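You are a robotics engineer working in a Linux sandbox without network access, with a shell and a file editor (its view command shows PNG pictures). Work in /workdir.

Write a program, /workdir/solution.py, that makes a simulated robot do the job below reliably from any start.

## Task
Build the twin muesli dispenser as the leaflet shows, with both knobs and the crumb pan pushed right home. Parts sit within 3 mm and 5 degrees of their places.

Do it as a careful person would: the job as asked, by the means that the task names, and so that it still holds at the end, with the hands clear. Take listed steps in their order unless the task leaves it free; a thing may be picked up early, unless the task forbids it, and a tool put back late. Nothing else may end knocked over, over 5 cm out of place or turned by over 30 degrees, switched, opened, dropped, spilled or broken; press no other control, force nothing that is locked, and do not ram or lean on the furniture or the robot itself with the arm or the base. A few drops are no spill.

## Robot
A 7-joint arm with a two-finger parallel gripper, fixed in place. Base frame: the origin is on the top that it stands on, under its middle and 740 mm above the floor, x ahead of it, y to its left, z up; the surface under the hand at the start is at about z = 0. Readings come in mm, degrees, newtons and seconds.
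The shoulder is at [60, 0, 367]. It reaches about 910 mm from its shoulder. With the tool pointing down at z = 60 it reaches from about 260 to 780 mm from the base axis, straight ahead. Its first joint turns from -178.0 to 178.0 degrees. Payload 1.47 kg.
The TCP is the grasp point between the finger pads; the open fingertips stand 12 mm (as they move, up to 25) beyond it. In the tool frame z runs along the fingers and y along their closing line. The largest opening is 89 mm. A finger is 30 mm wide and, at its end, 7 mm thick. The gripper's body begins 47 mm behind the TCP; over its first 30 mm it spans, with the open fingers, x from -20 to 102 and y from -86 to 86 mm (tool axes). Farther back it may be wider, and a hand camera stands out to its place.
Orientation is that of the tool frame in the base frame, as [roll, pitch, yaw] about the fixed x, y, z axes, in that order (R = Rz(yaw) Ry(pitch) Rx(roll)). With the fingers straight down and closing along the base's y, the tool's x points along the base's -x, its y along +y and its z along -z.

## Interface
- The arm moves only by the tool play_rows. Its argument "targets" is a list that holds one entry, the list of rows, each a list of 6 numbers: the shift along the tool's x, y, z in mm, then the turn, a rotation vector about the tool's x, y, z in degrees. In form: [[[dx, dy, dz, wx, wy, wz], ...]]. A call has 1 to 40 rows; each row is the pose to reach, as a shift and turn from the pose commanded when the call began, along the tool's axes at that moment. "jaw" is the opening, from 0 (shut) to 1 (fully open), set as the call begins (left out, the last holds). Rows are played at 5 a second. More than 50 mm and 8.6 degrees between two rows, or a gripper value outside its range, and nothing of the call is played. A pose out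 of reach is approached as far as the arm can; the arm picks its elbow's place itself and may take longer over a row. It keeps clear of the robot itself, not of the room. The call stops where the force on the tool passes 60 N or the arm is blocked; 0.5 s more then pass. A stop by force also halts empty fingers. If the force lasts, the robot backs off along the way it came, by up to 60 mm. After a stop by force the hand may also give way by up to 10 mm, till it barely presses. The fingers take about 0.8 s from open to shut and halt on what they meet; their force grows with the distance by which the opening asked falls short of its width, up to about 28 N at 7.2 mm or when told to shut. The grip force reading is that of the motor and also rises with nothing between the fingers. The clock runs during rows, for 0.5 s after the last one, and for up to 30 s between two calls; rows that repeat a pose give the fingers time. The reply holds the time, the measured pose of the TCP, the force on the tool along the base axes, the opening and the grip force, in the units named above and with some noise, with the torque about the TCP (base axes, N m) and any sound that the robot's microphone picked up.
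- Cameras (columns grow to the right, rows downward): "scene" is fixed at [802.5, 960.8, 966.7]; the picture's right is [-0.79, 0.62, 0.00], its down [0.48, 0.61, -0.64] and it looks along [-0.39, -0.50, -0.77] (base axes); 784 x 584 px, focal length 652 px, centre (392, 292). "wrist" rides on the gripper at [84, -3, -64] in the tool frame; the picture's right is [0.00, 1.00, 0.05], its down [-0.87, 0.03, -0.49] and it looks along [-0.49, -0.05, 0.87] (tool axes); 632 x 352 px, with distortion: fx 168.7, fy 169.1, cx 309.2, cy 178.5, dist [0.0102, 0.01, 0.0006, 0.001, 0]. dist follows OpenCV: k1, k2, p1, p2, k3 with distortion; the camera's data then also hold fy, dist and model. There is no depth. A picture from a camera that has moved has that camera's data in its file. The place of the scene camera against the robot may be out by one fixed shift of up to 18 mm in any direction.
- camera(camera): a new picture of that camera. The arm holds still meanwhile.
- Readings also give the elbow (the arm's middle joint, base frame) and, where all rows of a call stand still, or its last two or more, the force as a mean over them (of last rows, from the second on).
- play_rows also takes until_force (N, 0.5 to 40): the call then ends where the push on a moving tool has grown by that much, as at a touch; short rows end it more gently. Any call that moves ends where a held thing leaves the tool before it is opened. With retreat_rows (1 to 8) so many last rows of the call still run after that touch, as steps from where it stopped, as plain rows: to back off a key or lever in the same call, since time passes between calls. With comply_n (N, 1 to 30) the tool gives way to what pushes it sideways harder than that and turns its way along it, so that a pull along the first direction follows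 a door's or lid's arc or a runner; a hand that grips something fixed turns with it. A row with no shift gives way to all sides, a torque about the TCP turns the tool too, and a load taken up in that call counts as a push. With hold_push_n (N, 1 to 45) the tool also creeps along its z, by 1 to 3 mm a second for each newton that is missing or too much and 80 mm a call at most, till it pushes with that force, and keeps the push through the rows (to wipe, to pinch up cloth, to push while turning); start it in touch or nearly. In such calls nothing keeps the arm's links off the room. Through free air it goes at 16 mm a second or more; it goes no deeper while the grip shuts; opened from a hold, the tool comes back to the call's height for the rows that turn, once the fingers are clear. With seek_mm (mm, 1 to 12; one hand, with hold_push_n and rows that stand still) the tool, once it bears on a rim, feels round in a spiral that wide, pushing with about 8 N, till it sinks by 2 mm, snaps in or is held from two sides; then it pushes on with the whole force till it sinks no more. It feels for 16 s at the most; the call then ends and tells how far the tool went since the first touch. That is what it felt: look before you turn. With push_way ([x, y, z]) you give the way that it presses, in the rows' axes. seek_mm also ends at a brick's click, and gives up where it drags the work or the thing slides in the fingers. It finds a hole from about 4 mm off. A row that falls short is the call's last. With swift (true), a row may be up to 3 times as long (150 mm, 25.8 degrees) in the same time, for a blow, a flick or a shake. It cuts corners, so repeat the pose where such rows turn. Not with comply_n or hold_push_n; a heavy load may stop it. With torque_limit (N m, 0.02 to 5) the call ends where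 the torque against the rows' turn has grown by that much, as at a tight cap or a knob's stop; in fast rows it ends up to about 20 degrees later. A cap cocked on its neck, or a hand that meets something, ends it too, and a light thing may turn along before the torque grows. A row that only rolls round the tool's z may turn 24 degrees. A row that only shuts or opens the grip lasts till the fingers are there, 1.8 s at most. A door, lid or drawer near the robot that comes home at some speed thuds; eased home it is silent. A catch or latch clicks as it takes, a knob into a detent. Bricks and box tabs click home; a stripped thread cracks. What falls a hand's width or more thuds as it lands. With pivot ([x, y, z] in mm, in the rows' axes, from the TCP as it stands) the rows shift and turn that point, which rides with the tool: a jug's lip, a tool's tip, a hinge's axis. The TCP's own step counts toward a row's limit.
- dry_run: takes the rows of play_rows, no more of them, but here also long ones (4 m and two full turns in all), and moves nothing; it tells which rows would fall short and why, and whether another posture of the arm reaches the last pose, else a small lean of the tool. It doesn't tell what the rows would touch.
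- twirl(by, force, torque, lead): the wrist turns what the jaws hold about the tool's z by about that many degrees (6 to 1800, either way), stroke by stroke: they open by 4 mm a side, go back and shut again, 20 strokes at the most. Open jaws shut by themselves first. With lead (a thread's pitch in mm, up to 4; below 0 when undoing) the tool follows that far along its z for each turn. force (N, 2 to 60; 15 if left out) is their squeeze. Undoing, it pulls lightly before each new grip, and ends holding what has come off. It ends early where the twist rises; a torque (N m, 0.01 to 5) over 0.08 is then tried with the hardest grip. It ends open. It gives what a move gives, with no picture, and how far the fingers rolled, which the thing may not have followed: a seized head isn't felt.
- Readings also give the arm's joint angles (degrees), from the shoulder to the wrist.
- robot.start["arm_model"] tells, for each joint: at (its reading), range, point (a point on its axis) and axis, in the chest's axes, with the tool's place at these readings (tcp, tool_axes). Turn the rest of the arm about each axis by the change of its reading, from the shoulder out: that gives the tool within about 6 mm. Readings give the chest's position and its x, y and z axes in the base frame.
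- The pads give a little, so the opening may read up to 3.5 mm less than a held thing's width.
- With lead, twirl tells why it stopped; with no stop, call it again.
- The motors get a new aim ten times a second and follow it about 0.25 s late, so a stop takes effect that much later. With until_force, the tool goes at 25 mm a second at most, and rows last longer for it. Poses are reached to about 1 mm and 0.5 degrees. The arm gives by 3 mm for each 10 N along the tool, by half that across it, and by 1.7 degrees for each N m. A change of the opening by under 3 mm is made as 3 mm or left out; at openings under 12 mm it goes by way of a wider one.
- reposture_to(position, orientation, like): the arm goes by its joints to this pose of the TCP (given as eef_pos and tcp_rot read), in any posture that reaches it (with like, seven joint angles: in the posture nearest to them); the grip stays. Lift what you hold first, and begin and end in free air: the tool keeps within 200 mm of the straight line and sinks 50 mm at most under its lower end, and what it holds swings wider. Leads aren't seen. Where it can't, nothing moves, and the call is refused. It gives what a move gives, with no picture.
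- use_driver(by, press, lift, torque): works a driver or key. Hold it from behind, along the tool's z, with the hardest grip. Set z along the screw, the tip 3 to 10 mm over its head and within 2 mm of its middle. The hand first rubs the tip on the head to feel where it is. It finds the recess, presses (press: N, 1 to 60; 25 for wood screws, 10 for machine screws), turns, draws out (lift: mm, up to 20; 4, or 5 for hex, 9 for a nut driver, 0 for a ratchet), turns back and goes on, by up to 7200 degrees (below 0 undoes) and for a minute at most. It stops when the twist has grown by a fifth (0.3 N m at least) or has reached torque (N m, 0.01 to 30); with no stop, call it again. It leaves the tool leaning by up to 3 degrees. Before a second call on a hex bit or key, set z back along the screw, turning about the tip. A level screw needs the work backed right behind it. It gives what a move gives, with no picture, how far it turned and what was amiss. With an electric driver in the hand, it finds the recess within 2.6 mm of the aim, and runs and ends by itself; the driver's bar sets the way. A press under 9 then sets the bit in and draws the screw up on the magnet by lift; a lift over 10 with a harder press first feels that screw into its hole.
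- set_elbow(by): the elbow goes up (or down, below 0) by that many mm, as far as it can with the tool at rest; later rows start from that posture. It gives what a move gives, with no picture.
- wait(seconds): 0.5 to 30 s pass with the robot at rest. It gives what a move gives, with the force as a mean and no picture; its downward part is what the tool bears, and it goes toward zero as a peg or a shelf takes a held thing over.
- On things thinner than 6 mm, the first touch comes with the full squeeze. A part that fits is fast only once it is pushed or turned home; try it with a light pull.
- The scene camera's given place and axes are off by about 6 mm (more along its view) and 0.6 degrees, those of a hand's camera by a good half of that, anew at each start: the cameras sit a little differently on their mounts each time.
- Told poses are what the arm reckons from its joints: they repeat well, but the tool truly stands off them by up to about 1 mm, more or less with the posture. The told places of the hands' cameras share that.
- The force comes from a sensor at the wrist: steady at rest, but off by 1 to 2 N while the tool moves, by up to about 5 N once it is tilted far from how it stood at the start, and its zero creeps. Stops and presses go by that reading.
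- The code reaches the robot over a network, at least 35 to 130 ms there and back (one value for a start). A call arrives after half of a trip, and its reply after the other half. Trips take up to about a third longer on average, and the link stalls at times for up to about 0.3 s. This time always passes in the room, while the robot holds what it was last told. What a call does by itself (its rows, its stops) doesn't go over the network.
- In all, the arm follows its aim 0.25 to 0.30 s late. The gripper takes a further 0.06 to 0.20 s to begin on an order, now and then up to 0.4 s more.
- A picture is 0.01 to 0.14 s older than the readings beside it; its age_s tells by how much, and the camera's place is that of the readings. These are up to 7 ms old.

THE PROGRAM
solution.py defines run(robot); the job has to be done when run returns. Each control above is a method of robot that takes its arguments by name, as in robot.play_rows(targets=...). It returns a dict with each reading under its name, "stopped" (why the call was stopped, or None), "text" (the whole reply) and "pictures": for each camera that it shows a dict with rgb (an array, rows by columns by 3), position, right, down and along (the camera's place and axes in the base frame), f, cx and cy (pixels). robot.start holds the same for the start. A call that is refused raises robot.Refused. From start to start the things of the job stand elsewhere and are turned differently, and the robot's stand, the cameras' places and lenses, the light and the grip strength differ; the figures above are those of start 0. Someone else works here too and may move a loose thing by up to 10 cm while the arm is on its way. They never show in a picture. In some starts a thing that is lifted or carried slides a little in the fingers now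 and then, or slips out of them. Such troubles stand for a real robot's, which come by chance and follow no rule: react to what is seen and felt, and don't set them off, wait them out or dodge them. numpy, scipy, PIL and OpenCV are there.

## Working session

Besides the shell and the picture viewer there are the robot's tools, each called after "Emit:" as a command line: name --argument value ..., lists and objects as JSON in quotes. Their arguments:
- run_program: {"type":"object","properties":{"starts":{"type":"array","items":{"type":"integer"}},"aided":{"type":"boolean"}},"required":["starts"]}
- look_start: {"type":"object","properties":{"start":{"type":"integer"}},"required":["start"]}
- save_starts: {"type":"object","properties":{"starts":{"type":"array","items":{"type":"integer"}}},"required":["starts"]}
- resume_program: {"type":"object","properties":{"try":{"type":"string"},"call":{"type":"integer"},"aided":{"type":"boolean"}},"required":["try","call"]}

Start 0 reads:
clock: 0.0
eef_pos: [205.1, 373.8, 415.2]
tcp_rot: [180.0, 0.0, -180.0]
force: [0.0, 0.0, 0.0]
wrist_torque: [0.0, 0.0, 0.0]
finger_gap: 88.8
grip_force: 0.0
joint angles: [61.0, -15.3, 6.8, 118.2, 1.8, 77.1, -112.9]
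elbow: [41.0, -21.1, 663.0]
chest position: [0.2, 0.1, 366.9]
chest axes: [[1.0, 0.0, 0.0], [0.0, 1.0, 0.0], [0.0, 0.0, 1.0]]
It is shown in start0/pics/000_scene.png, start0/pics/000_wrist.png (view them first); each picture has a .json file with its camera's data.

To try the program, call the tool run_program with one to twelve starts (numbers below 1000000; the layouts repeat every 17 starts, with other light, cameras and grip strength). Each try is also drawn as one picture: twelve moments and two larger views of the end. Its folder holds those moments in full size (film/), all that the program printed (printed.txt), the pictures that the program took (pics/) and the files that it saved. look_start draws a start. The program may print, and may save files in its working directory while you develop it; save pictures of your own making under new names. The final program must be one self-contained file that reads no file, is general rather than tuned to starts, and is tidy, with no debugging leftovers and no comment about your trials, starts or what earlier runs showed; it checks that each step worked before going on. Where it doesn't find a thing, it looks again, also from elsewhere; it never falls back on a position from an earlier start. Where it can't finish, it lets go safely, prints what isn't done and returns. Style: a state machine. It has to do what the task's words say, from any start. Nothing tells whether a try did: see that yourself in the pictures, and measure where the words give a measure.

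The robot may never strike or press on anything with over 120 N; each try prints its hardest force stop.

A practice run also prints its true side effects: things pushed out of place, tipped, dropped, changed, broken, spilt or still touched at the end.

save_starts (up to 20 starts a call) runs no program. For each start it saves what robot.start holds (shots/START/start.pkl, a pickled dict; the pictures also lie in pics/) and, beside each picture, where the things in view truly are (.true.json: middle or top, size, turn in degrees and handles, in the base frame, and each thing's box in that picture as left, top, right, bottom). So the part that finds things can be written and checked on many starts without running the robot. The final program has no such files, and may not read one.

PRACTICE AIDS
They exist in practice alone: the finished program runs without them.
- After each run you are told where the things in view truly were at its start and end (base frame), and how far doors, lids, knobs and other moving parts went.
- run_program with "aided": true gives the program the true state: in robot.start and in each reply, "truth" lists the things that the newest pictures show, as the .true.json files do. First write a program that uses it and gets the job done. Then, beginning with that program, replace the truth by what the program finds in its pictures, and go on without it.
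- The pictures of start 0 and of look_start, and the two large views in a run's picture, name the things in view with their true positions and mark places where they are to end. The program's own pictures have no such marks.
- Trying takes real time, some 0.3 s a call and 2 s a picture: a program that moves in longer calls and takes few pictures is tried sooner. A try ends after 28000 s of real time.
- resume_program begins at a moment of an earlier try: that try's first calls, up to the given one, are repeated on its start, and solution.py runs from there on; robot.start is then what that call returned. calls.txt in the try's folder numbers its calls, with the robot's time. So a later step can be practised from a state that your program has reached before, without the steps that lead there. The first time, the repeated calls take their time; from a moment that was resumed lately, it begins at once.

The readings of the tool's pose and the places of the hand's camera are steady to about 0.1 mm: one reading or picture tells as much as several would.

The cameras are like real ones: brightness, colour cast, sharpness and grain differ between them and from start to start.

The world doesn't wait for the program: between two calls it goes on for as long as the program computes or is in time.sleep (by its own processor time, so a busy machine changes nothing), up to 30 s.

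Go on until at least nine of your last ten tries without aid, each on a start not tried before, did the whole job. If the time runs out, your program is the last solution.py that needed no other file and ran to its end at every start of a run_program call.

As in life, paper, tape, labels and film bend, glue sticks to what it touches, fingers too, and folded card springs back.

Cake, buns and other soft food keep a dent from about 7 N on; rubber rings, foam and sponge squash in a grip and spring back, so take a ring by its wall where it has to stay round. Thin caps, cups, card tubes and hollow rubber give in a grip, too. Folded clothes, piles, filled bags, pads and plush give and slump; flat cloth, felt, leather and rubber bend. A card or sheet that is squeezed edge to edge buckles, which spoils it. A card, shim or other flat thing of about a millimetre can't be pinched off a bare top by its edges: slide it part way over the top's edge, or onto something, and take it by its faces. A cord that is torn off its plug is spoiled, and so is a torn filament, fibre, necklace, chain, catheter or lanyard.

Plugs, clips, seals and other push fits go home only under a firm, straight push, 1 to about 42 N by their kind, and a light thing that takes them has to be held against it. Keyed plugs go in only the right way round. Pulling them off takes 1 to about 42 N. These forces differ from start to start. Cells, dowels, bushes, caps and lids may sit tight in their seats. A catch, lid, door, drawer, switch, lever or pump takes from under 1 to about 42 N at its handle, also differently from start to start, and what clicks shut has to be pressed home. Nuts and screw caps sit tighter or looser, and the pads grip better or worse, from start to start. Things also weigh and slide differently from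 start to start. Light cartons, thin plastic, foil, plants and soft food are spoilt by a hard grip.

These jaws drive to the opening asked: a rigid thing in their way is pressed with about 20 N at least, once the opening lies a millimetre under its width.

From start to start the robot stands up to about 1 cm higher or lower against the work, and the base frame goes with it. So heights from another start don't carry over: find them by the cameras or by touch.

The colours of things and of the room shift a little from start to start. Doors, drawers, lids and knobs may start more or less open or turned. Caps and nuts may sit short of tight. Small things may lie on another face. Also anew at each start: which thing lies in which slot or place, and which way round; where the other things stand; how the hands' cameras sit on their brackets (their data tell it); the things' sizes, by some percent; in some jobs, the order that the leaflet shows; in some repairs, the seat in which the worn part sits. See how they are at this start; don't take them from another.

```bash
cd /workdir && ls -laR . | head -50 && cat start0/pics/*.json; nproc; free -g; python3 -c "import cv2, scipy, numpy; print(cv2.__version__, scipy.__version__, numpy.__version__)"
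```

```text
.:
total 16
drwxr-xr-x  4 agent agent 4096 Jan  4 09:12 .
drwxr-xr-x 22 root  root  4096 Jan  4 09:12 ..
drwxr-xr-x  2 agent agent 4096 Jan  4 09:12 pics
drwxr-xr-x  3 agent agent 4096 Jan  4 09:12 start0

./pics:
total 8
drwxr-xr-x 2 agent agent 4096 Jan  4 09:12 .
drwxr-xr-x 4 agent agent 4096 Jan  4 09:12 ..

./start0:
total 12
drwxr-xr-x 3 agent agent 4096 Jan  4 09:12 .
drwxr-xr-x 4 agent agent 4096 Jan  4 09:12 ..
drwxr-xr-x 2 agent agent 4096 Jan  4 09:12 pics

./start0/pics:
total 1104
drwxr-xr-x 2 agent agent   4096 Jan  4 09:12 .
drwxr-xr-x 3 agent agent   4096 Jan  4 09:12 ..
-rw-r--r-- 1 agent agent    192 Jan  1  1970 000_scene.json
-rw-r--r-- 1 agent agent 725571 Jan  1  1970 000_scene.png
-rw-r--r-- 1 agent agent    270 Jan  1  1970 000_wrist.json
-rw-r--r-- 1 agent agent 382274 Jan  1  1970 000_wrist.png
{"position": [802.5, 960.8, 966.7], "right": [-0.7852, 0.6192, 0.0], "down": [0.4775, 0.6055, -0.6367], "along": [-0.3943, -0.5, -0.7711], "f": 651.5, "cx": 392.0, "cy": 292.0, "age_s": 0.025}{"position": [120.3, 371.3, 479.7], "right": [0.0003, 0.9987, -0.0517], "down": [0.8727, 0.0249, 0.4877], "along": [0.4882, -0.0453, -0.8716], "f": 168.7, "cx": 309.2, "cy": 178.5, "fy": 169.1, "dist": [0.0102, 0.01, 0.0006, 0.001, 0], "model": "radial", "age_s": 0.038}2
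               total        used        free      shared  buff/cache   available
Mem:               3           0           3           0           0           3
Swap:              0           0           0
4.12.0 1.16.1 2.3.5
```

View /workdir/start0/pics/000_scene.png

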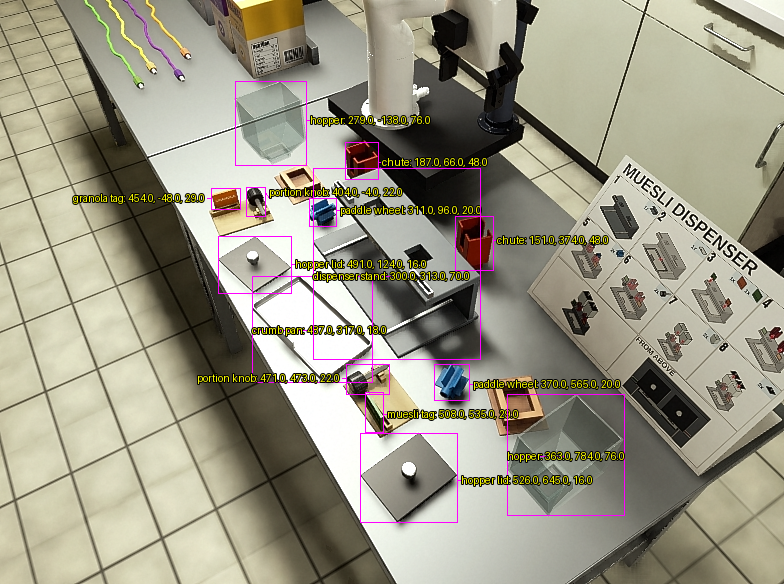

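View /workdir/start0/pics/000_wrist.png

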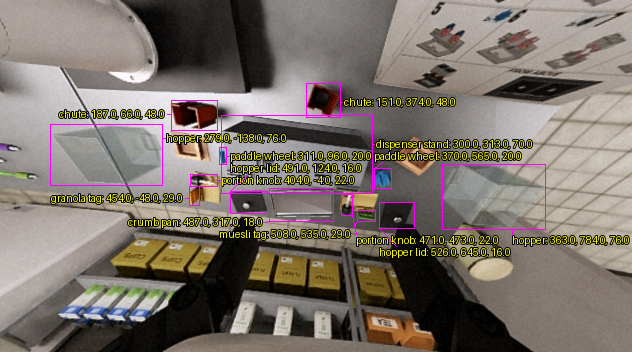

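Emit:
save_starts --starts '[0,1,2,3,4,5,6,7,8,9,10,11,12,13,14,15,16]'

```text
shots/0: start.pkl, pics/000_scene.true.json, pics/000_wrist.true.json
shots/1: start.pkl, pics/000_scene.true.json, pics/000_wrist.true.json
shots/2: start.pkl, pics/000_scene.true.json, pics/000_wrist.true.json
shots/3: start.pkl, pics/000_scene.true.json, pics/000_wrist.true.json
shots/4: start.pkl, pics/000_scene.true.json, pics/000_wrist.true.json
shots/5: start.pkl, pics/000_scene.true.json, pics/000_wrist.true.json
shots/6: start.pkl, pics/000_scene.true.json, pics/000_wrist.true.json
shots/7: start.pkl, pics/000_scene.true.json, pics/000_wrist.true.json
shots/8: start.pkl, pics/000_scene.true.json, pics/000_wrist.true.json
shots/9: start.pkl, pics/000_scene.true.json, pics/000_wrist.true.json
shots/10: start.pkl, pics/000_scene.true.json, pics/000_wrist.true.json
shots/11: start.pkl, pics/000_scene.true.json, pics/000_wrist.true.json
shots/12: start.pkl, pics/000_scene.true.json, pics/000_wrist.true.json
shots/13: start.pkl, pics/000_scene.true.json, pics/000_wrist.true.json
shots/14: start.pkl, pics/000_scene.true.json, pics/000_wrist.true.json
shots/15: start.pkl, pics/000_scene.true.json, pics/000_wrist.true.json
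shots/16: start.pkl, pics/000_scene.true.json, pics/000_wrist.true.json
```

Emit:
look_start --start 1

```text
clock: 0.0
eef_pos: [398.3, 355.5, 349.8]
tcp_rot: [180.0, 0.0, -180.0]
force: [0.0, 0.0, 0.0]
wrist_torque: [0.0, 0.0, 0.0]
finger_gap: 88.7
grip_force: 0.1
joint angles: [39.9, 3.2, 6.7, 109.4, -0.4, 67.4, -133.3]
elbow: [108.8, 49.0, 656.9]
chest position: [0.2, -0.1, 367.0]
chest axes: [[1.0, 0.0, 0.0], [0.0, 1.0, 0.0], [0.0, 0.0, 1.0]]
pictures: runs/002_start1/pics/000_scene.png, runs/002_start1/pics/000_wrist.png
```

```bash
cd /workdir && ls -R shots/0 runs; cat shots/0/pics/000_scene.true.json; echo; python3 -c "
import pickle
d=pickle.load(open('shots/0/start.pkl','rb'))
for k,v in d.items():
    if k!='pictures': print(k,repr(v))
for c,p in d['pictures'].items():
    print(c,{k:(v if k!='rgb' else v.shape) for k,v in p.items()})
"
```

```text
runs:
002_start1

runs/002_start1:
pics

runs/002_start1/pics:
000_scene.json
000_scene.png
000_wrist.json
000_wrist.png

shots/0:
pics
start.pkl

shots/0/pics:
000_scene.json
000_scene.png
000_scene.true.json
000_wrist.json
000_wrist.png
000_wrist.true.json
{"time_s": 0.0, "things": [{"name": "crumb pan", "centre": [487.0, 317.0, 18.0], "size": [215.0, 113.0, 37.0], "yaw": 94.0, "tilt": 0, "foot_top_z": [0.0, 36.0], "box": [252, 276, 372, 382]}, {"name": "muesli tag", "centre": [508.0, 535.0, 29.0], "size": [51.0, 4.0, 46.0], "yaw": -99.0, "tilt": 0, "foot_top_z": [6.0, 52.0], "box": [365, 392, 383, 432]}, {"name": "chute", "centre": [187.0, 66.0, 48.0], "size": [57.0, 47.0, 96.0], "yaw": 81.0, "tilt": 0, "foot_top_z": [0.0, 96.0], "box": [345, 142, 378, 179]}, {"name": "paddle wheel", "centre": [311.0, 96.0, 20.0], "size": [46.0, 41.0, 57.0], "yaw": 88.0, "tilt": 90, "foot_top_z": [0.0, 41.0], "box": [309,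 198, 336, 226]}, {"name": "portion knob", "centre": [404.0, -4.0, 22.0], "size": [33.0, 33.0, 74.0], "yaw": -13.0, "tilt": 90, "foot_top_z": [6.0, 38.0], "box": [246, 187, 265, 216]}, {"name": "hopper", "centre": [279.0, -138.0, 76.0], "size": [113.0, 87.0, 153.0], "yaw": 178.0, "tilt": 0, "foot_top_z": [0.0, 152.0], "box": [235, 81, 306, 165]}, {"name": "hopper lid", "centre": [491.0, 124.0, 16.0], "size": [117.0, 91.0, 34.0], "yaw": -84.0, "tilt": 0, "foot_top_z": [0.0, 33.0], "box": [218, 236, 291, 293]}, {"name": "granola tag", "centre": [454.0, -48.0, 29.0], "size": [51.0, 4.0, 46.0], "yaw": 166.0, "tilt": 0, "foot_top_z": [6.0, 52.0], "box": [211, 188, 240, 209]}, {"name": "chute", "centre": [151.0, 374.0, 48.0], "size": [57.0, 47.0, 96.0], "yaw": -112.0, "tilt": 0, "foot_top_z": [0.0, 96.0], "box": [455, 216, 493, 270]}, {"name": "paddle wheel", "centre": [370.0, 565.0, 20.0], "size": [46.0, 41.0, 57.0], "yaw": 113.0, "tilt": 90, "foot_top_z": [0.0, 41.0], "box": [434, 364, 469, 400]}, {"name": "portion knob", "centre": [471.0, 473.0, 22.0], "size": [33.0, 33.0, 74.0], "yaw": 86.0, "tilt": 90, "foot_top_z": [6.0, 38.0], "box": [346, 364, 389, 394]}, {"name": "hopper", "centre": [363.0, 784.0, 76.0], "size": [113.0, 87.0, 153.0], "yaw": 178.0, "tilt": 0, "foot_top_z": [0.0, 152.0], "box": [507, 394, 624, 515]}, {"name": "hopper lid", "centre": [526.0, 645.0, 16.0], "size": [117.0, 91.0, 34.0], "yaw": 0.0, "tilt": 0, "foot_top_z": [0.0, 33.0], "box": [360, 433, 457, 522]}, {"name": "dispenser stand", "centre": [300.0, 313.0, 70.0], "size": [328.0, 174.0, 140.0], "yaw": 84.0, "tilt": 0, "foot_top_z": [0.0, 140.0], "box": [313, 168, 480, 359]}]}
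stopped None
text 'clock: 0.0\neef_pos: [205.1, 373.8, 415.2]\ntcp_rot: [180.0, 0.0, -180.0]\nforce: [0.0, 0.0, 0.0]\nwrist_torque: [0.0, 0.0, 0.0]\nfinger_gap: 88.8\ngrip_force: 0.0\njoint angles: [61.0, -15.3, 6.8, 118.2, 1.8, 77.1, -112.9]\nelbow: [41.0, -21.1, 663.0]\nchest position: [0.2, 0.1, 366.9]\nchest axes: [[1.0, 0.0, 0.0], [0.0, 1.0, 0.0], [0.0, 0.0, 1.0]]'
clock 0.0
eef_pos [205.1, 373.8, 415.2]
tcp_rot [180.0, 0.0, -180.0]
force [0.0, 0.0, 0.0]
wrist_torque [0.0, 0.0, 0.0]
finger_gap 88.8
grip_force 0.0
joint angles [61.0, -15.3, 6.8, 118.2, 1.8, 77.1, -112.9]
elbow [41.0, -21.1, 663.0]
chest position [0.2, 0.1, 366.9]
chest axes [[1.0, 0.0, 0.0], [0.0, 1.0, 0.0], [0.0, 0.0, 1.0]]
arm_model {'at': [60.97, -15.33, 6.79, 118.18, 1.85, 77.05, -112.9], 'range': [[-175.0, 175.0], [-116.0, 118.0], [-175.0, 175.0], [-3.0, 181.0], [-175.0, 175.0], [-95.0, 178.0], [-175.0, 175.0]], 'point': [[60.0, 0.0, 0.0], [60.0, 0.0, 0.0], [22.4, -67.7, 282.6], [41.4, -20.8, 296.4], [175.6, 303.7, 295.1], [175.6, 303.7, 295.1], [205.2, 373.7, 198.1]], 'axis': [[0.0, 0.0, 1.0], [-0.8744, 0.4852, 0.0], [-0.1283, -0.2312, 0.9644], [-0.9236, 0.3821, -0.0313], [0.379, 0.8979, -0.2241], [-0.9213, 0.3889, 0.0002], [-0.0001, 0.0, -1.0]], 'slides': [False, False, False, False, False, False, False], 'tcp': [205.2, 373.7, 48.3], 'tool_axes': [[-1.0, -0.0003, 0.0002], [-0.0003, 1.0, 0.0], [-0.0001, 0.0, -1.0]]}
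scene {'position': array([802.5, 960.8, 966.7]), 'right': array([-0.7852,  0.6192,  0.    ]), 'down': array([ 0.4775,  0.6055, -0.6367]), 'along': array([-0.3943, -0.5   , -0.7711]), 'f': 651.5, 'cx': 392.0, 'cy': 292.0, 'age_s': 0.025, 'rgb': (584, 784, 3)}
wrist {'position': array([120.3, 371.3, 479.7]), 'right': array([ 3.000e-04,  9.987e-01, -5.170e-02]), 'down': array([0.8727, 0.0249, 0.4877]), 'along': array([ 0.4882, -0.0453, -0.8716]), 'f': 168.7, 'cx': 309.2, 'cy': 178.5, 'fy': 169.1, 'dist': array([0.0102, 0.01  , 0.0006, 0.001 , 0.    ]), 'model': 'radial', 'age_s': 0.038, 'rgb': (352, 632, 3)}
```

View /workdir/runs/002_start1/pics/000_scene.png

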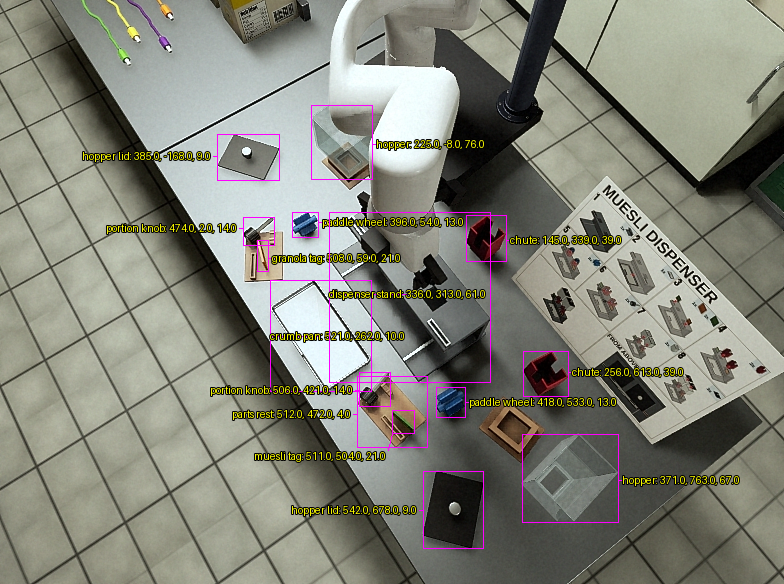

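```bash
cd /workdir && mkdir -p v && cat > crop.py <<'E'
import sys,cv2
f=sys.argv[1]; x0,y0,x1,y1=map(int,sys.argv[2:6]); s=float(sys.argv[6]); o=sys.argv[7] if len(sys.argv)>7 else 'v/c.png'
im=cv2.imread(f)[y0:y1,x0:x1]
cv2.imwrite(o,cv2.resize(im,None,fx=s,fy=s,interpolation=cv2.INTER_CUBIC))
E
python3 crop.py shots/0/pics/000_scene.png 520 150 784 480 4 v/a.png; python3 crop.py shots/0/pics/000_scene.png 190 70 640 540 3 v/b.png
python3 - <<'E'
import json
for s in range(17):
    d={}
    for c in ('scene','wrist'):
        for t in json.load(open(f'/workdir/shots/{s}/pics/000_{c}.true.json'))['things']:
            d[(t['name'],tuple(t.get('centre',t.get('top',[]))))]=t
    print('---',s)
    for k in sorted(d):
        t=d[k]; print({a:b for a,b in t.items() if a!='box'}.values())
E
```

```text
--- 0
dict_values(['chute', [151.0, 374.0, 48.0], [57.0, 47.0, 96.0], -112.0, 0, [0.0, 96.0]])
dict_values(['chute', [187.0, 66.0, 48.0], [57.0, 47.0, 96.0], 81.0, 0, [0.0, 96.0]])
dict_values(['crumb pan', [487.0, 317.0, 18.0], [215.0, 113.0, 37.0], 94.0, 0, [0.0, 36.0]])
dict_values(['dispenser stand', [300.0, 313.0, 70.0], [328.0, 174.0, 140.0], 84.0, 0, [0.0, 140.0]])
dict_values(['granola tag', [454.0, -48.0, 29.0], [51.0, 4.0, 46.0], 166.0, 0, [6.0, 52.0]])
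dict_values(['hopper', [279.0, -138.0, 76.0], [113.0, 87.0, 153.0], 178.0, 0, [0.0, 152.0]])
dict_values(['hopper', [363.0, 784.0, 76.0], [113.0, 87.0, 153.0], 178.0, 0, [0.0, 152.0]])
dict_values(['hopper lid', [491.0, 124.0, 16.0], [117.0, 91.0, 34.0], -84.0, 0, [0.0, 33.0]])
dict_values(['hopper lid', [526.0, 645.0, 16.0], [117.0, 91.0, 34.0], 0.0, 0, [0.0, 33.0]])
dict_values(['muesli tag', [508.0, 535.0, 29.0], [51.0, 4.0, 46.0], -99.0, 0, [6.0, 52.0]])
dict_values(['paddle wheel', [311.0, 96.0, 20.0], [46.0, 41.0, 57.0], 88.0, 90, [0.0, 41.0]])
dict_values(['paddle wheel', [370.0, 565.0, 20.0], [46.0, 41.0, 57.0], 113.0, 90, [0.0, 41.0]])
dict_values(['portion knob', [404.0, -4.0, 22.0], [33.0, 33.0, 74.0], -13.0, 90, [6.0, 38.0]])
dict_values(['portion knob', [471.0, 473.0, 22.0], [33.0, 33.0, 74.0], 86.0, 90, [6.0, 38.0]])
--- 1
dict_values(['chute', [145.0, 339.0, 39.0], [56.0, 46.0, 94.0], 88.0, 0, [-8.0, 86.0]])
dict_values(['chute', [256.0, 613.0, 39.0], [56.0, 46.0, 94.0], 76.0, 0, [-8.0, 86.0]])
dict_values(['crumb pan', [521.0, 262.0, 10.0], [209.0, 110.0, 36.0], 84.0, 0, [-8.0, 28.0]])
dict_values(['dispenser stand', [336.0, 313.0, 61.0], [319.0, 170.0, 137.0], 84.0, 0, [-8.0, 129.0]])
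dict_values(['granola tag', [508.0, 59.0, 21.0], [50.0, 4.0, 45.0], 66.0, 0, [-2.0, 43.0]])
dict_values(['hopper', [225.0, -8.0, 76.0], [110.0, 85.0, 149.0], -89.0, 0, [1.0, 150.0]])
dict_values(['hopper', [371.0, 763.0, 67.0], [110.0, 85.0, 149.0], 2.0, 0, [-8.0, 141.0]])
dict_values(['hopper lid', [385.0, -168.0, 9.0], [114.0, 89.0, 33.0], 120.0, 0, [-8.0, 25.0]])
dict_values(['hopper lid', [542.0, 678.0, 9.0], [114.0, 89.0, 33.0], 35.0, 0, [-8.0, 25.0]])
dict_values(['muesli tag', [511.0, 504.0, 21.0], [50.0, 4.0, 45.0], 98.0, 0, [-2.0, 43.0]])
dict_values(['paddle wheel', [396.0, 54.0, 13.0], [45.0, 40.0, 56.0], 83.0, 90, [-8.0, 33.0]])
dict_values(['paddle wheel', [418.0, 533.0, 13.0], [45.0, 40.0, 56.0], 81.0, 90, [-8.0, 33.0]])
dict_values(['parts rest', [512.0, 472.0, 4.0], [113.0, 80.0, 23.0], 91.0, 0, [-8.0, 15.0]])
dict_values(['portion knob', [474.0, 2.0, 14.0], [32.0, 32.0, 72.0], 95.0, 90, [-2.0, 30.0]])
dict_values(['portion knob', [506.0, 421.0, 14.0], [32.0, 32.0, 72.0], 99.0, 90, [-2.0, 30.0]])
--- 2
dict_values(['chute', [22.0, 480.0, 44.0], [54.0, 44.0, 91.0], -62.0, 0, [-1.0, 89.0]])
dict_values(['chute', [236.0, 115.0, 44.0], [54.0, 44.0, 91.0], 133.0, 0, [-1.0, 89.0]])
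dict_values(['crumb pan', [302.0, 413.0, 16.0], [202.0, 106.0, 35.0], 124.0, 0, [-1.0, 33.0]])
dict_values(['dispenser stand', [172.0, 335.0, 65.0], [308.0, 164.0, 132.0], 123.0, 0, [-1.0, 131.0]])
dict_values(['granola tag', [475.0, 15.0, 26.0], [48.0, 4.0, 43.0], -21.0, 0, [5.0, 48.0]])
dict_values(['hopper', [-45.0, 632.0, 70.0], [106.0, 82.0, 144.0], 138.0, 0, [-1.0, 142.0]])
dict_values(['hopper', [270.0, 3.0, 79.0], [106.0, 82.0, 144.0], -58.0, 0, [7.0, 151.0]])
dict_values(['hopper holder', [270.0, 3.0, 10.0], [96.0, 77.0, 22.0], 122.0, 0, [-1.0, 21.0]])
dict_values(['hopper lid', [99.0, 753.0, 15.0], [110.0, 86.0, 32.0], -86.0, 0, [-1.0, 31.0]])
dict_values(['hopper lid', [448.0, 197.0, 15.0], [110.0, 86.0, 32.0], 131.0, 0, [-1.0, 31.0]])
dict_values(['muesli tag', [227.0, 635.0, 26.0], [48.0, 4.0, 43.0], -48.0, 0, [5.0, 48.0]])
dict_values(['paddle wheel', [111.0, 603.0, 18.0], [43.0, 39.0, 54.0], 139.0, 90, [-1.0, 38.0]])
dict_values(['paddle wheel', [329.0, 169.0, 18.0], [43.0, 39.0, 54.0], 107.0, 90, [-1.0, 38.0]])
dict_values(['parts rest', [490.0, 1.0, 10.0], [109.0, 77.0, 22.0], 161.0, 0, [-1.0, 21.0]])
dict_values(['portion knob', [274.0, 591.0, 20.0], [31.0, 31.0, 69.0], 138.0, 90, [4.0, 35.0]])
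dict_values(['portion knob', [537.0, -15.0, 20.0], [31.0, 31.0, 69.0], 166.0, 90, [4.0, 35.0]])
--- 3
dict_values(['chute', [71.0, 462.0, 37.0], [56.0, 46.0, 94.0], -64.0, 0, [-10.0, 84.0]])
dict_values(['chute', [201.0, -33.0, 37.0], [56.0, 46.0, 94.0], 56.0, 0, [-10.0, 84.0]])
dict_values(['crumb pan', [421.0, 220.0, 8.0], [210.0, 110.0, 36.0], -73.0, 0, [-10.0, 26.0]])
dict_values(['dispenser stand', [252.0, 207.0, 59.0], [320.0, 170.0, 137.0], 102.0, 0, [-10.0, 127.0]])
dict_values(['granola tag', [470.0, -191.0, 19.0], [50.0, 4.0, 45.0], 38.0, 0, [-4.0, 41.0]])
dict_values(['hopper', [86.0, 658.0, 65.0], [110.0, 85.0, 149.0], -44.0, 0, [-10.0, 139.0]])
dict_values(['hopper', [321.0, -186.0, 74.0], [110.0, 85.0, 149.0], 132.0, 0, [-1.0, 148.0]])
dict_values(['hopper lid', [319.0, 661.0, 7.0], [114.0, 89.0, 33.0], 156.0, 0, [-10.0, 23.0]])
dict_values(['hopper lid', [498.0, 23.0, 7.0], [114.0, 89.0, 33.0], -52.0, 0, [-10.0, 23.0]])
dict_values(['muesli tag', [401.0, 503.0, 19.0], [50.0, 4.0, 45.0], -81.0, 0, [-4.0, 41.0]])
dict_values(['paddle wheel', [324.0, -42.0, 11.0], [45.0, 40.0, 56.0], 99.0, 90, [-10.0, 31.0]])
dict_values(['paddle wheel', [367.0, 370.0, 11.0], [45.0, 40.0, 56.0], 98.0, 90, [-10.0, 31.0]])
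dict_values(['portion knob', [409.0, 447.0, 12.0], [32.0, 32.0, 72.0], 109.0, 90, [-4.0, 28.0]])
dict_values(['portion knob', [528.0, -169.0, 12.0], [32.0, 32.0, 72.0], -156.0, 90, [-4.0, 28.0]])
--- 4
dict_values(['chute', [119.0, 417.0, 38.0], [53.0, 44.0, 89.0], 114.0, 0, [-7.0, 82.0]])
dict_values(['chute', [279.0, 588.0, 38.0], [53.0, 44.0, 89.0], 144.0, 0, [-7.0, 82.0]])
dict_values(['crumb pan', [451.0, 376.0, 10.0], [199.0, 104.0, 34.0], 75.0, 0, [-7.0, 27.0]])
dict_values(['dispenser stand', [274.0, 382.0, 58.0], [303.0, 161.0, 130.0], 84.0, 0, [-7.0, 123.0]])
dict_values(['granola tag', [446.0, 541.0, 20.0], [47.0, 4.0, 43.0], -121.0, 0, [-1.0, 42.0]])
dict_values(['hopper', [185.0, 693.0, 64.0], [104.0, 80.0, 141.0], 178.0, 0, [-7.0, 134.0]])
dict_values(['hopper', [400.0, 18.0, 34.0], [104.0, 80.0, 141.0], -101.0, 90, [-7.0, 74.0]])
dict_values(['hopper lid', [460.0, 124.0, 9.0], [108.0, 84.0, 31.0], 67.0, 0, [-7.0, 25.0]])
dict_values(['hopper lid', [490.0, 696.0, 9.0], [108.0, 84.0, 31.0], 12.0, 0, [-7.0, 25.0]])
dict_values(['muesli tag', [319.0, -105.0, 20.0], [47.0, 4.0, 43.0], -154.0, 0, [-1.0, 42.0]])
dict_values(['paddle wheel', [217.0, 174.0, 12.0], [43.0, 38.0, 53.0], 90.0, 90, [-7.0, 32.0]])
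dict_values(['paddle wheel', [365.0, 577.0, 12.0], [43.0, 38.0, 53.0], 77.0, 90, [-7.0, 32.0]])
dict_values(['parts rest', [461.0, 555.0, 4.0], [107.0, 76.0, 22.0], -116.0, 0, [-7.0, 15.0]])
dict_values(['portion knob', [390.0, -111.0, 14.0], [30.0, 30.0, 68.0], -144.0, 90, [-1.0, 29.0]])
dict_values(['portion knob', [479.0, 587.0, 14.0], [30.0, 30.0, 68.0], -116.0, 90, [-1.0, 29.0]])
--- 5
dict_values(['chute', [42.0, -213.0, 46.0], [56.0, 46.0, 94.0], -15.0, 0, [-1.0, 93.0]])
dict_values(['chute', [313.0, 5.0, 46.0], [56.0, 46.0, 94.0], -119.0, 0, [-1.0, 93.0]])
dict_values(['crumb pan', [417.0, -303.0, 17.0], [209.0, 110.0, 36.0], 35.0, 0, [-1.0, 35.0]])
dict_values(['dispenser stand', [318.0, -154.0, 68.0], [319.0, 169.0, 136.0], 34.0, 0, [-1.0, 136.0]])
dict_values(['granola tag', [650.0, -171.0, 28.0], [50.0, 4.0, 45.0], -126.0, 0, [5.0, 50.0]])
dict_values(['hopper', [-38.0, -331.0, 82.0], [110.0, 85.0, 148.0], -154.0, 0, [8.0, 157.0]])
dict_values(['hopper', [527.0, 93.0, 74.0], [110.0, 85.0, 148.0], -67.0, 0, [-1.0, 148.0]])
dict_values(['hopper holder', [613.0, 12.0, 11.0], [100.0, 80.0, 23.0], 64.0, 0, [-1.0, 22.0]])
dict_values(['hopper lid', [28.0, -509.0, 16.0], [114.0, 89.0, 33.0], -13.0, 0, [-1.0, 32.0]])
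dict_values(['hopper lid', [807.0, -18.0, 16.0], [114.0, 89.0, 33.0], 38.0, 0, [-1.0, 32.0]])
dict_values(['leaflet', [466.0, 299.0, 139.0], [443.0, 203.0, 280.0], 34.0, 0, [-1.0, 279.0]])
dict_values(['muesli tag', [281.0, -413.0, 28.0], [50.0, 4.0, 45.0], 39.0, 0, [5.0, 50.0]])
dict_values(['paddle wheel', [114.0, -275.0, 19.0], [45.0, 40.0, 56.0], 71.0, 90, [-1.0, 40.0]])
dict_values(['paddle wheel', [537.0, -108.0, 19.0], [45.0, 40.0, 56.0], 42.0, 90, [-1.0, 40.0]])
dict_values(['portion knob', [231.0, -445.0, 21.0], [32.0, 32.0, 72.0], 30.0, 90, [5.0, 37.0]])
dict_values(['portion knob', [602.0, -209.0, 21.0], [32.0, 32.0, 72.0], 45.0, 90, [5.0, 37.0]])
--- 6
dict_values(['chute', [136.0, 340.0, 49.0], [60.0, 49.0, 101.0], -9.0, 0, [-2.0, 99.0]])
dict_values(['chute', [209.0, -14.0, 49.0], [60.0, 49.0, 101.0], 88.0, 0, [-2.0, 99.0]])
dict_values(['crumb pan', [479.0, 184.0, 18.0], [225.0, 118.0, 39.0], 90.0, 0, [-2.0, 37.0]])
dict_values(['dispenser stand', [297.0, 198.0, 72.0], [344.0, 182.0, 147.0], 84.0, 0, [-2.0, 146.0]])
dict_values(['granola tag', [451.0, -227.0, 29.0], [54.0, 4.0, 48.0], -134.0, 0, [5.0, 53.0]])
dict_values(['hopper', [234.0, -163.0, 78.0], [118.0, 91.0, 160.0], -60.0, 0, [-2.0, 158.0]])
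dict_values(['hopper', [323.0, 690.0, 78.0], [118.0, 91.0, 160.0], -76.0, 0, [-2.0, 158.0]])
dict_values(['hopper holder', [327.0, 543.0, 11.0], [107.0, 86.0, 25.0], -80.0, 180, [-2.0, 23.0]])
dict_values(['hopper lid', [465.0, 641.0, 16.0], [122.0, 96.0, 35.0], 174.0, 0, [-2.0, 34.0]])
dict_values(['hopper lid', [468.0, 448.0, 16.0], [122.0, 96.0, 35.0], -95.0, 0, [-2.0, 34.0]])
dict_values(['muesli tag', [527.0, -10.0, 29.0], [54.0, 4.0, 48.0], -98.0, 0, [5.0, 53.0]])
dict_values(['paddle wheel', [337.0, -40.0, 20.0], [48.0, 43.0, 60.0], 64.0, 90, [-2.0, 42.0]])
dict_values(['paddle wheel', [347.0, 434.0, 20.0], [48.0, 43.0, 60.0], 90.0, 90, [-2.0, 42.0]])
dict_values(['portion knob', [381.0, -290.0, 22.0], [34.0, 34.0, 77.0], 135.0, 90, [5.0, 39.0]])
dict_values(['portion knob', [477.0, -73.0, 22.0], [34.0, 34.0, 77.0], 81.0, 90, [5.0, 39.0]])
--- 7
dict_values(['chute', [208.0, -152.0, 42.0], [54.0, 44.0, 90.0], 18.0, 0, [-3.0, 87.0]])
dict_values(['chute', [297.0, 310.0, 42.0], [54.0, 44.0, 90.0], -150.0, 0, [-3.0, 87.0]])
dict_values(['crumb pan', [528.0, 56.0, 14.0], [201.0, 106.0, 35.0], 76.0, 0, [-3.0, 32.0]])
dict_values(['dispenser stand', [332.0, 92.0, 63.0], [307.0, 163.0, 131.0], 75.0, 0, [-3.0, 129.0]])
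dict_values(['granola tag', [458.0, -115.0, 24.0], [48.0, 4.0, 43.0], 68.0, 0, [3.0, 46.0]])
dict_values(['hopper', [153.0, -251.0, 77.0], [106.0, 82.0, 143.0], 81.0, 0, [6.0, 149.0]])
dict_values(['hopper', [386.0, 561.0, 69.0], [106.0, 82.0, 143.0], 70.0, 0, [-3.0, 140.0]])
dict_values(['hopper lid', [344.0, -367.0, 13.0], [109.0, 85.0, 32.0], -115.0, 0, [-3.0, 29.0]])
dict_values(['hopper lid', [549.0, 484.0, 13.0], [109.0, 85.0, 32.0], 169.0, 0, [-3.0, 29.0]])
dict_values(['muesli tag', [549.0, 300.0, 24.0], [48.0, 4.0, 43.0], 71.0, 0, [3.0, 46.0]])
dict_values(['paddle wheel', [338.0, -112.0, 17.0], [43.0, 39.0, 54.0], 73.0, 90, [-3.0, 36.0]])
dict_values(['paddle wheel', [404.0, 323.0, 17.0], [43.0, 39.0, 54.0], 86.0, 90, [-3.0, 36.0]])
dict_values(['parts rest', [544.0, 284.0, 8.0], [108.0, 77.0, 22.0], 64.0, 0, [-3.0, 19.0]])
dict_values(['portion knob', [410.0, -160.0, 18.0], [31.0, 31.0, 69.0], 75.0, 90, [3.0, 33.0]])
dict_values(['portion knob', [515.0, 256.0, 18.0], [31.0, 31.0, 69.0], 69.0, 90, [3.0, 33.0]])
--- 8
dict_values(['chute', [295.0, 153.0, 38.0], [55.0, 45.0, 92.0], -62.0, 0, [-8.0, 84.0]])
dict_values(['chute', [507.0, 397.0, 38.0], [55.0, 45.0, 92.0], -161.0, 0, [-8.0, 84.0]])
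dict_values(['crumb pan', [598.0, -22.0, 10.0], [206.0, 108.0, 35.0], 40.0, 0, [-8.0, 28.0]])
dict_values(['dispenser stand', [449.0, 90.0, 59.0], [314.0, 167.0, 135.0], 53.0, 0, [-8.0, 127.0]])
dict_values(['granola tag', [472.0, -189.0, 20.0], [49.0, 4.0, 44.0], 78.0, 0, [-2.0, 42.0]])
dict_values(['hopper', [144.0, -305.0, 65.0], [108.0, 84.0, 146.0], -44.0, 0, [-8.0, 139.0]])
dict_values(['hopper', [636.0, 497.0, 34.0], [108.0, 84.0, 146.0], -134.0, 90, [-8.0, 76.0]])
dict_values(['hopper lid', [694.0, 140.0, 8.0], [112.0, 87.0, 32.0], -129.0, 0, [-8.0, 25.0]])
dict_values(['hopper lid', [839.0, 296.0, 8.0], [112.0, 87.0, 32.0], 81.0, 0, [-8.0, 25.0]])
dict_values(['muesli tag', [277.0, -396.0, 20.0], [49.0, 4.0, 44.0], 11.0, 0, [-2.0, 42.0]])
dict_values(['paddle wheel', [259.0, -75.0, 12.0], [44.0, 40.0, 55.0], 25.0, 90, [-8.0, 32.0]])
dict_values(['paddle wheel', [618.0, 289.0, 12.0], [44.0, 40.0, 55.0], 35.0, 90, [-8.0, 32.0]])
dict_values(['portion knob', [223.0, -397.0, 14.0], [31.0, 31.0, 71.0], 12.0, 90, [-2.0, 29.0]])
dict_values(['portion knob', [449.0, -245.0, 14.0], [31.0, 31.0, 71.0], 79.0, 90, [-2.0, 29.0]])
--- 9
dict_values(['chute', [240.0, 60.0, 45.0], [54.0, 45.0, 91.0], 62.0, 0, [-1.0, 91.0]])
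dict_values(['chute', [323.0, 212.0, 45.0], [54.0, 45.0, 91.0], -150.0, 0, [-1.0, 91.0]])
dict_values(['crumb pan', [559.0, 6.0, 17.0], [204.0, 107.0, 35.0], 67.0, 0, [-1.0, 34.0]])
dict_values(['dispenser stand', [404.0, 87.0, 66.0], [311.0, 165.0, 133.0], 59.0, 0, [-1.0, 133.0]])
dict_values(['granola tag', [739.0, 192.0, 27.0], [49.0, 4.0, 44.0], -122.0, 0, [5.0, 49.0]])
dict_values(['hopper', [104.0, -219.0, 81.0], [107.0, 83.0, 145.0], -88.0, 0, [8.0, 153.0]])
dict_values(['hopper', [430.0, 347.0, 72.0], [107.0, 83.0, 145.0], -123.0, 0, [-1.0, 144.0]])
dict_values(['hopper lid', [268.0, -374.0, 15.0], [111.0, 87.0, 32.0], -129.0, 0, [-1.0, 31.0]])
dict_values(['hopper lid', [786.0, 394.0, 15.0], [111.0, 87.0, 32.0], -166.0, 0, [-1.0, 31.0]])
dict_values(['muesli tag', [493.0, -138.0, 27.0], [49.0, 4.0, 44.0], -130.0, 0, [5.0, 49.0]])
dict_values(['paddle wheel', [257.0, -65.0, 19.0], [44.0, 39.0, 54.0], 61.0, 90, [-1.0, 39.0]])
dict_values(['paddle wheel', [570.0, 260.0, 19.0], [44.0, 39.0, 54.0], 71.0, 90, [-1.0, 39.0]])
dict_values(['portion knob', [454.0, -183.0, 21.0], [31.0, 31.0, 70.0], 58.0, 90, [5.0, 36.0]])
dict_values(['portion knob', [677.0, 150.0, 21.0], [31.0, 31.0, 70.0], 72.0, 90, [5.0, 36.0]])
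--- 10
dict_values(['chute', [138.0, -219.0, 48.0], [58.0, 47.0, 97.0], 0.0, 0, [-1.0, 96.0]])
dict_values(['chute', [350.0, 258.0, 48.0], [58.0, 47.0, 97.0], -27.0, 0, [-1.0, 96.0]])
dict_values(['crumb pan', [448.0, -126.0, 18.0], [217.0, 114.0, 37.0], 63.0, 0, [-1.0, 36.0]])
dict_values(['granola tag', [614.0, 212.0, 29.0], [52.0, 4.0, 46.0], 177.0, 0, [5.0, 52.0]])
dict_values(['hopper', [17.0, -271.0, 85.0], [114.0, 88.0, 154.0], 72.0, 0, [9.0, 162.0]])
dict_values(['hopper', [446.0, 409.0, 76.0], [114.0, 88.0, 154.0], 163.0, 0, [-1.0, 153.0]])
dict_values(['hopper holder', [17.0, -271.0, 11.0], [103.0, 83.0, 24.0], 72.0, 0, [-1.0, 23.0]])
dict_values(['hopper lid', [234.0, -406.0, 16.0], [118.0, 92.0, 34.0], -7.0, 0, [-1.0, 33.0]])
dict_values(['hopper lid', [330.0, -283.0, 16.0], [118.0, 92.0, 34.0], -119.0, 0, [-1.0, 33.0]])
dict_values(['muesli tag', [621.0, 38.0, 29.0], [52.0, 4.0, 46.0], -144.0, 0, [5.0, 52.0]])
dict_values(['paddle wheel', [229.0, -226.0, 20.0], [46.0, 42.0, 58.0], 67.0, 90, [-1.0, 41.0]])
dict_values(['paddle wheel', [496.0, 154.0, 20.0], [46.0, 42.0, 58.0], 37.0, 90, [-1.0, 41.0]])
dict_values(['portion knob', [537.0, 24.0, 22.0], [33.0, 33.0, 74.0], 55.0, 90, [5.0, 38.0]])
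dict_values(['portion knob', [547.0, 227.0, 22.0], [33.0, 33.0, 74.0], -4.0, 90, [5.0, 38.0]])
--- 11
dict_values(['chute', [203.0, -23.0, 41.0], [55.0, 45.0, 93.0], 79.0, 0, [-5.0, 88.0]])
dict_values(['chute', [220.0, 670.0, 41.0], [55.0, 45.0, 93.0], 128.0, 0, [-5.0, 88.0]])
dict_values(['crumb pan', [460.0, 192.0, 13.0], [207.0, 108.0, 36.0], 83.0, 0, [-5.0, 31.0]])
dict_values(['dispenser stand', [273.0, 192.0, 63.0], [316.0, 168.0, 135.0], 89.0, 0, [-5.0, 130.0]])
dict_values(['granola tag', [439.0, 434.0, 23.0], [49.0, 4.0, 44.0], -69.0, 0, [1.0, 45.0]])
dict_values(['hopper', [148.0, 525.0, 69.0], [108.0, 84.0, 147.0], 38.0, 0, [-5.0, 142.0]])
dict_values(['hopper', [279.0, -205.0, 77.0], [108.0, 84.0, 147.0], -66.0, 0, [4.0, 151.0]])
dict_values(['hopper holder', [279.0, -205.0, 6.0], [99.0, 79.0, 23.0], 114.0, 0, [-5.0, 18.0]])
dict_values(['hopper lid', [393.0, 638.0, 11.0], [112.0, 88.0, 33.0], 69.0, 0, [-5.0, 28.0]])
dict_values(['hopper lid', [484.0, -196.0, 11.0], [112.0, 88.0, 33.0], -94.0, 0, [-5.0, 28.0]])
dict_values(['muesli tag', [528.0, 2.0, 23.0], [49.0, 4.0, 44.0], -86.0, 0, [1.0, 45.0]])
dict_values(['paddle wheel', [305.0, -44.0, 15.0], [44.0, 40.0, 55.0], 103.0, 90, [-5.0, 35.0]])
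dict_values(['paddle wheel', [318.0, 443.0, 15.0], [44.0, 40.0, 55.0], 57.0, 90, [-5.0, 35.0]])
dict_values(['parts rest', [499.0, -32.0, 6.0], [111.0, 79.0, 23.0], 93.0, 0, [-5.0, 18.0]])
dict_values(['portion knob', [456.0, 348.0, 17.0], [31.0, 31.0, 71.0], 161.0, 90, [1.0, 32.0]])
dict_values(['portion knob', [499.0, -70.0, 17.0], [31.0, 31.0, 71.0], 98.0, 90, [1.0, 32.0]])
--- 12
dict_values(['chute', [160.0, 517.0, 42.0], [53.0, 44.0, 90.0], 152.0, 0, [-3.0, 87.0]])
dict_values(['chute', [196.0, 51.0, 42.0], [53.0, 44.0, 90.0], 90.0, 0, [-3.0, 87.0]])
dict_values(['crumb pan', [442.0, 301.0, 14.0], [201.0, 105.0, 34.0], 98.0, 0, [-3.0, 32.0]])
dict_values(['dispenser stand', [265.0, 304.0, 63.0], [306.0, 162.0, 131.0], 96.0, 0, [-3.0, 128.0]])
dict_values(['granola tag', [486.0, 145.0, 24.0], [48.0, 4.0, 43.0], -67.0, 0, [3.0, 46.0]])
dict_values(['hopper', [172.0, 639.0, 68.0], [105.0, 81.0, 142.0], 89.0, 0, [-3.0, 140.0]])
dict_values(['hopper', [224.0, -66.0, 77.0], [105.0, 81.0, 142.0], -88.0, 0, [6.0, 148.0]])
dict_values(['hopper holder', [224.0, -66.0, 8.0], [96.0, 76.0, 22.0], 92.0, 0, [-3.0, 19.0]])
dict_values(['hopper lid', [369.0, 636.0, 13.0], [109.0, 85.0, 32.0], 82.0, 0, [-3.0, 29.0]])
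dict_values(['hopper lid', [400.0, 483.0, 13.0], [109.0, 85.0, 32.0], -97.0, 0, [-3.0, 29.0]])
dict_values(['muesli tag', [438.0, -143.0, 24.0], [48.0, 4.0, 43.0], -150.0, 0, [3.0, 46.0]])
dict_values(['paddle wheel', [284.0, 512.0, 17.0], [43.0, 39.0, 53.0], 95.0, 90, [-3.0, 36.0]])
dict_values(['paddle wheel', [393.0, 81.0, 17.0], [43.0, 39.0, 53.0], 90.0, 90, [-3.0, 36.0]])
dict_values(['parts rest', [489.0, 126.0, 8.0], [108.0, 76.0, 22.0], 120.0, 0, [-3.0, 19.0]])
dict_values(['portion knob', [369.0, -132.0, 18.0], [30.0, 30.0, 69.0], 19.0, 90, [3.0, 33.0]])
dict_values(['portion knob', [510.0, 94.0, 18.0], [30.0, 30.0, 69.0], 115.0, 90, [3.0, 33.0]])
--- 13
dict_values(['chute', [189.0, -126.0, 42.0], [58.0, 48.0, 98.0], 75.0, 0, [-7.0, 91.0]])
dict_values(['chute', [463.0, 230.0, 42.0], [58.0, 48.0, 98.0], -168.0, 0, [-7.0, 91.0]])
dict_values(['crumb pan', [526.0, -134.0, 12.0], [218.0, 114.0, 37.0], -122.0, 0, [-7.0, 31.0]])
dict_values(['granola tag', [673.0, 33.0, 23.0], [52.0, 4.0, 47.0], -156.0, 0, [0.0, 46.0]])
dict_values(['hopper', [5.0, -403.0, 50.0], [114.0, 88.0, 155.0], 165.0, 90, [-7.0, 108.0]])
dict_values(['hopper', [649.0, 405.0, 71.0], [114.0, 88.0, 155.0], 109.0, 0, [-7.0, 148.0]])
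dict_values(['hopper lid', [256.0, -415.0, 10.0], [118.0, 92.0, 34.0], 61.0, 0, [-7.0, 28.0]])
dict_values(['hopper lid', [699.0, 260.0, 10.0], [118.0, 92.0, 34.0], 143.0, 0, [-7.0, 28.0]])
dict_values(['muesli tag', [402.0, -320.0, 23.0], [52.0, 4.0, 47.0], -142.0, 0, [0.0, 46.0]])
dict_values(['paddle wheel', [268.0, -186.0, 14.0], [47.0, 42.0, 58.0], 46.0, 90, [-7.0, 35.0]])
dict_values(['paddle wheel', [579.0, 144.0, 14.0], [47.0, 42.0, 58.0], 15.0, 90, [-7.0, 35.0]])
dict_values(['parts rest', [380.0, -334.0, 5.0], [117.0, 83.0, 24.0], 45.0, 0, [-7.0, 17.0]])
dict_values(['portion knob', [350.0, -361.0, 16.0], [33.0, 33.0, 75.0], 45.0, 90, [0.0, 33.0]])
dict_values(['portion knob', [612.0, 3.0, 16.0], [33.0, 33.0, 75.0], 31.0, 90, [0.0, 33.0]])
--- 14
dict_values(['chute', [226.0, -139.0, 46.0], [58.0, 48.0, 97.0], 40.0, 0, [-3.0, 95.0]])
dict_values(['chute', [287.0, 391.0, 46.0], [58.0, 48.0, 97.0], -52.0, 0, [-3.0, 95.0]])
dict_values(['crumb pan', [479.0, 16.0, 16.0], [218.0, 114.0, 37.0], 89.0, 0, [-3.0, 35.0]])
dict_values(['dispenser stand', [306.0, 94.0, 68.0], [332.0, 176.0, 142.0], 76.0, 0, [-3.0, 139.0]])
dict_values(['granola tag', [484.0, -155.0, 27.0], [52.0, 4.0, 47.0], -114.0, 0, [4.0, 50.0]])
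dict_values(['hopper', [219.0, -316.0, 75.0], [114.0, 88.0, 154.0], -131.0, 0, [-3.0, 152.0]])
dict_values(['hopper', [427.0, 463.0, 84.0], [114.0, 88.0, 154.0], -93.0, 0, [7.0, 161.0]])
dict_values(['hopper holder', [427.0, 463.0, 9.0], [104.0, 83.0, 24.0], 87.0, 0, [-3.0, 21.0]])
dict_values(['hopper lid', [529.0, 257.0, 14.0], [118.0, 92.0, 34.0], 58.0, 0, [-3.0, 32.0]])
dict_values(['hopper lid', [617.0, 520.0, 14.0], [118.0, 92.0, 34.0], 170.0, 0, [-3.0, 32.0]])
dict_values(['muesli tag', [360.0, -341.0, 27.0], [52.0, 4.0, 47.0], 84.0, 0, [4.0, 50.0]])
dict_values(['paddle wheel', [307.0, -125.0, 18.0], [47.0, 42.0, 58.0], 87.0, 90, [-3.0, 39.0]])
dict_values(['paddle wheel', [362.0, 331.0, 18.0], [47.0, 42.0, 58.0], 74.0, 90, [-3.0, 39.0]])
dict_values(['portion knob', [389.0, -278.0, 20.0], [33.0, 33.0, 75.0], -96.0, 90, [4.0, 37.0]])
dict_values(['portion knob', [424.0, -224.0, 20.0], [33.0, 33.0, 75.0], 80.0, 90, [4.0, 37.0]])
--- 15
dict_values(['chute', [-79.0, -355.0, 40.0], [55.0, 45.0, 92.0], 89.0, 0, [-6.0, 86.0]])
dict_values(['chute', [496.0, -8.0, 40.0], [55.0, 45.0, 92.0], 95.0, 0, [-6.0, 86.0]])
dict_values(['crumb pan', [475.0, -279.0, 12.0], [205.0, 107.0, 35.0], 22.0, 0, [-6.0, 30.0]])
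dict_values(['dispenser stand', [338.0, -146.0, 61.0], [313.0, 166.0, 134.0], 34.0, 0, [-6.0, 128.0]])
dict_values(['granola tag', [666.0, -155.0, 22.0], [49.0, 4.0, 44.0], -132.0, 0, [0.0, 44.0]])
dict_values(['hopper', [27.0, -311.0, 76.0], [107.0, 83.0, 146.0], -178.0, 0, [3.0, 149.0]])
dict_values(['hopper', [655.0, 5.0, 67.0], [107.0, 83.0, 146.0], -20.0, 0, [-6.0, 140.0]])
dict_values(['hopper holder', [596.0, 67.0, 6.0], [98.0, 78.0, 22.0], 36.0, 0, [-6.0, 17.0]])
dict_values(['hopper lid', [137.0, -485.0, 11.0], [111.0, 87.0, 32.0], -45.0, 0, [-6.0, 27.0]])
dict_values(['hopper lid', [838.0, -34.0, 11.0], [111.0, 87.0, 32.0], 84.0, 0, [-6.0, 27.0]])
dict_values(['leaflet', [494.0, 302.0, 138.0], [455.0, 208.0, 287.0], 34.0, 0, [-6.0, 282.0]])
dict_values(['muesli tag', [283.0, -403.0, 22.0], [49.0, 4.0, 44.0], -122.0, 0, [0.0, 44.0]])
dict_values(['paddle wheel', [177.0, -301.0, 14.0], [44.0, 40.0, 55.0], 56.0, 90, [-6.0, 34.0]])
dict_values(['paddle wheel', [584.0, -92.0, 14.0], [44.0, 40.0, 55.0], 39.0, 90, [-6.0, 34.0]])
dict_values(['portion knob', [238.0, -437.0, 16.0], [31.0, 31.0, 70.0], 41.0, 90, [0.0, 31.0]])
dict_values(['portion knob', [612.0, -197.0, 16.0], [31.0, 31.0, 70.0], 43.0, 90, [0.0, 31.0]])
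--- 16
dict_values(['chute', [323.0, 295.0, 47.0], [56.0, 46.0, 94.0], -59.0, 0, [0.0, 94.0]])
dict_values(['chute', [812.0, 303.0, 47.0], [56.0, 46.0, 94.0], -106.0, 0, [0.0, 94.0]])
dict_values(['crumb pan', [558.0, 70.0, 18.0], [210.0, 110.0, 36.0], 51.0, 0, [0.0, 36.0]])
dict_values(['granola tag', [733.0, 247.0, 28.0], [50.0, 4.0, 45.0], -138.0, 0, [6.0, 51.0]])
dict_values(['hopper', [265.0, -254.0, 74.0], [110.0, 85.0, 149.0], 132.0, 0, [0.0, 149.0]])
dict_values(['hopper', [668.0, 592.0, 74.0], [110.0, 85.0, 149.0], 22.0, 0, [0.0, 149.0]])
dict_values(['hopper holder', [174.0, -131.0, 11.0], [100.0, 80.0, 23.0], 51.0, 0, [0.0, 23.0]])
dict_values(['hopper lid', [319.0, -153.0, 16.0], [114.0, 89.0, 33.0], -40.0, 0, [0.0, 33.0]])
dict_values(['hopper lid', [754.0, 404.0, 16.0], [114.0, 89.0, 33.0], 32.0, 0, [0.0, 33.0]])
dict_values(['muesli tag', [485.0, -71.0, 28.0], [50.0, 4.0, 45.0], -113.0, 0, [6.0, 51.0]])
dict_values(['paddle wheel', [211.0, 26.0, 20.0], [45.0, 40.0, 56.0], 53.0, 90, [0.0, 40.0]])
dict_values(['paddle wheel', [601.0, 351.0, 20.0], [45.0, 40.0, 56.0], 40.0, 90, [0.0, 40.0]])
dict_values(['parts rest', [472.0, -96.0, 11.0], [113.0, 80.0, 23.0], 56.0, 0, [0.0, 23.0]])
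dict_values(['portion knob', [443.0, -136.0, 22.0], [32.0, 32.0, 72.0], 68.0, 90, [6.0, 38.0]])
dict_values(['portion knob', [655.0, 237.0, 22.0], [32.0, 32.0, 72.0], 43.0, 90, [6.0, 38.0]])
```

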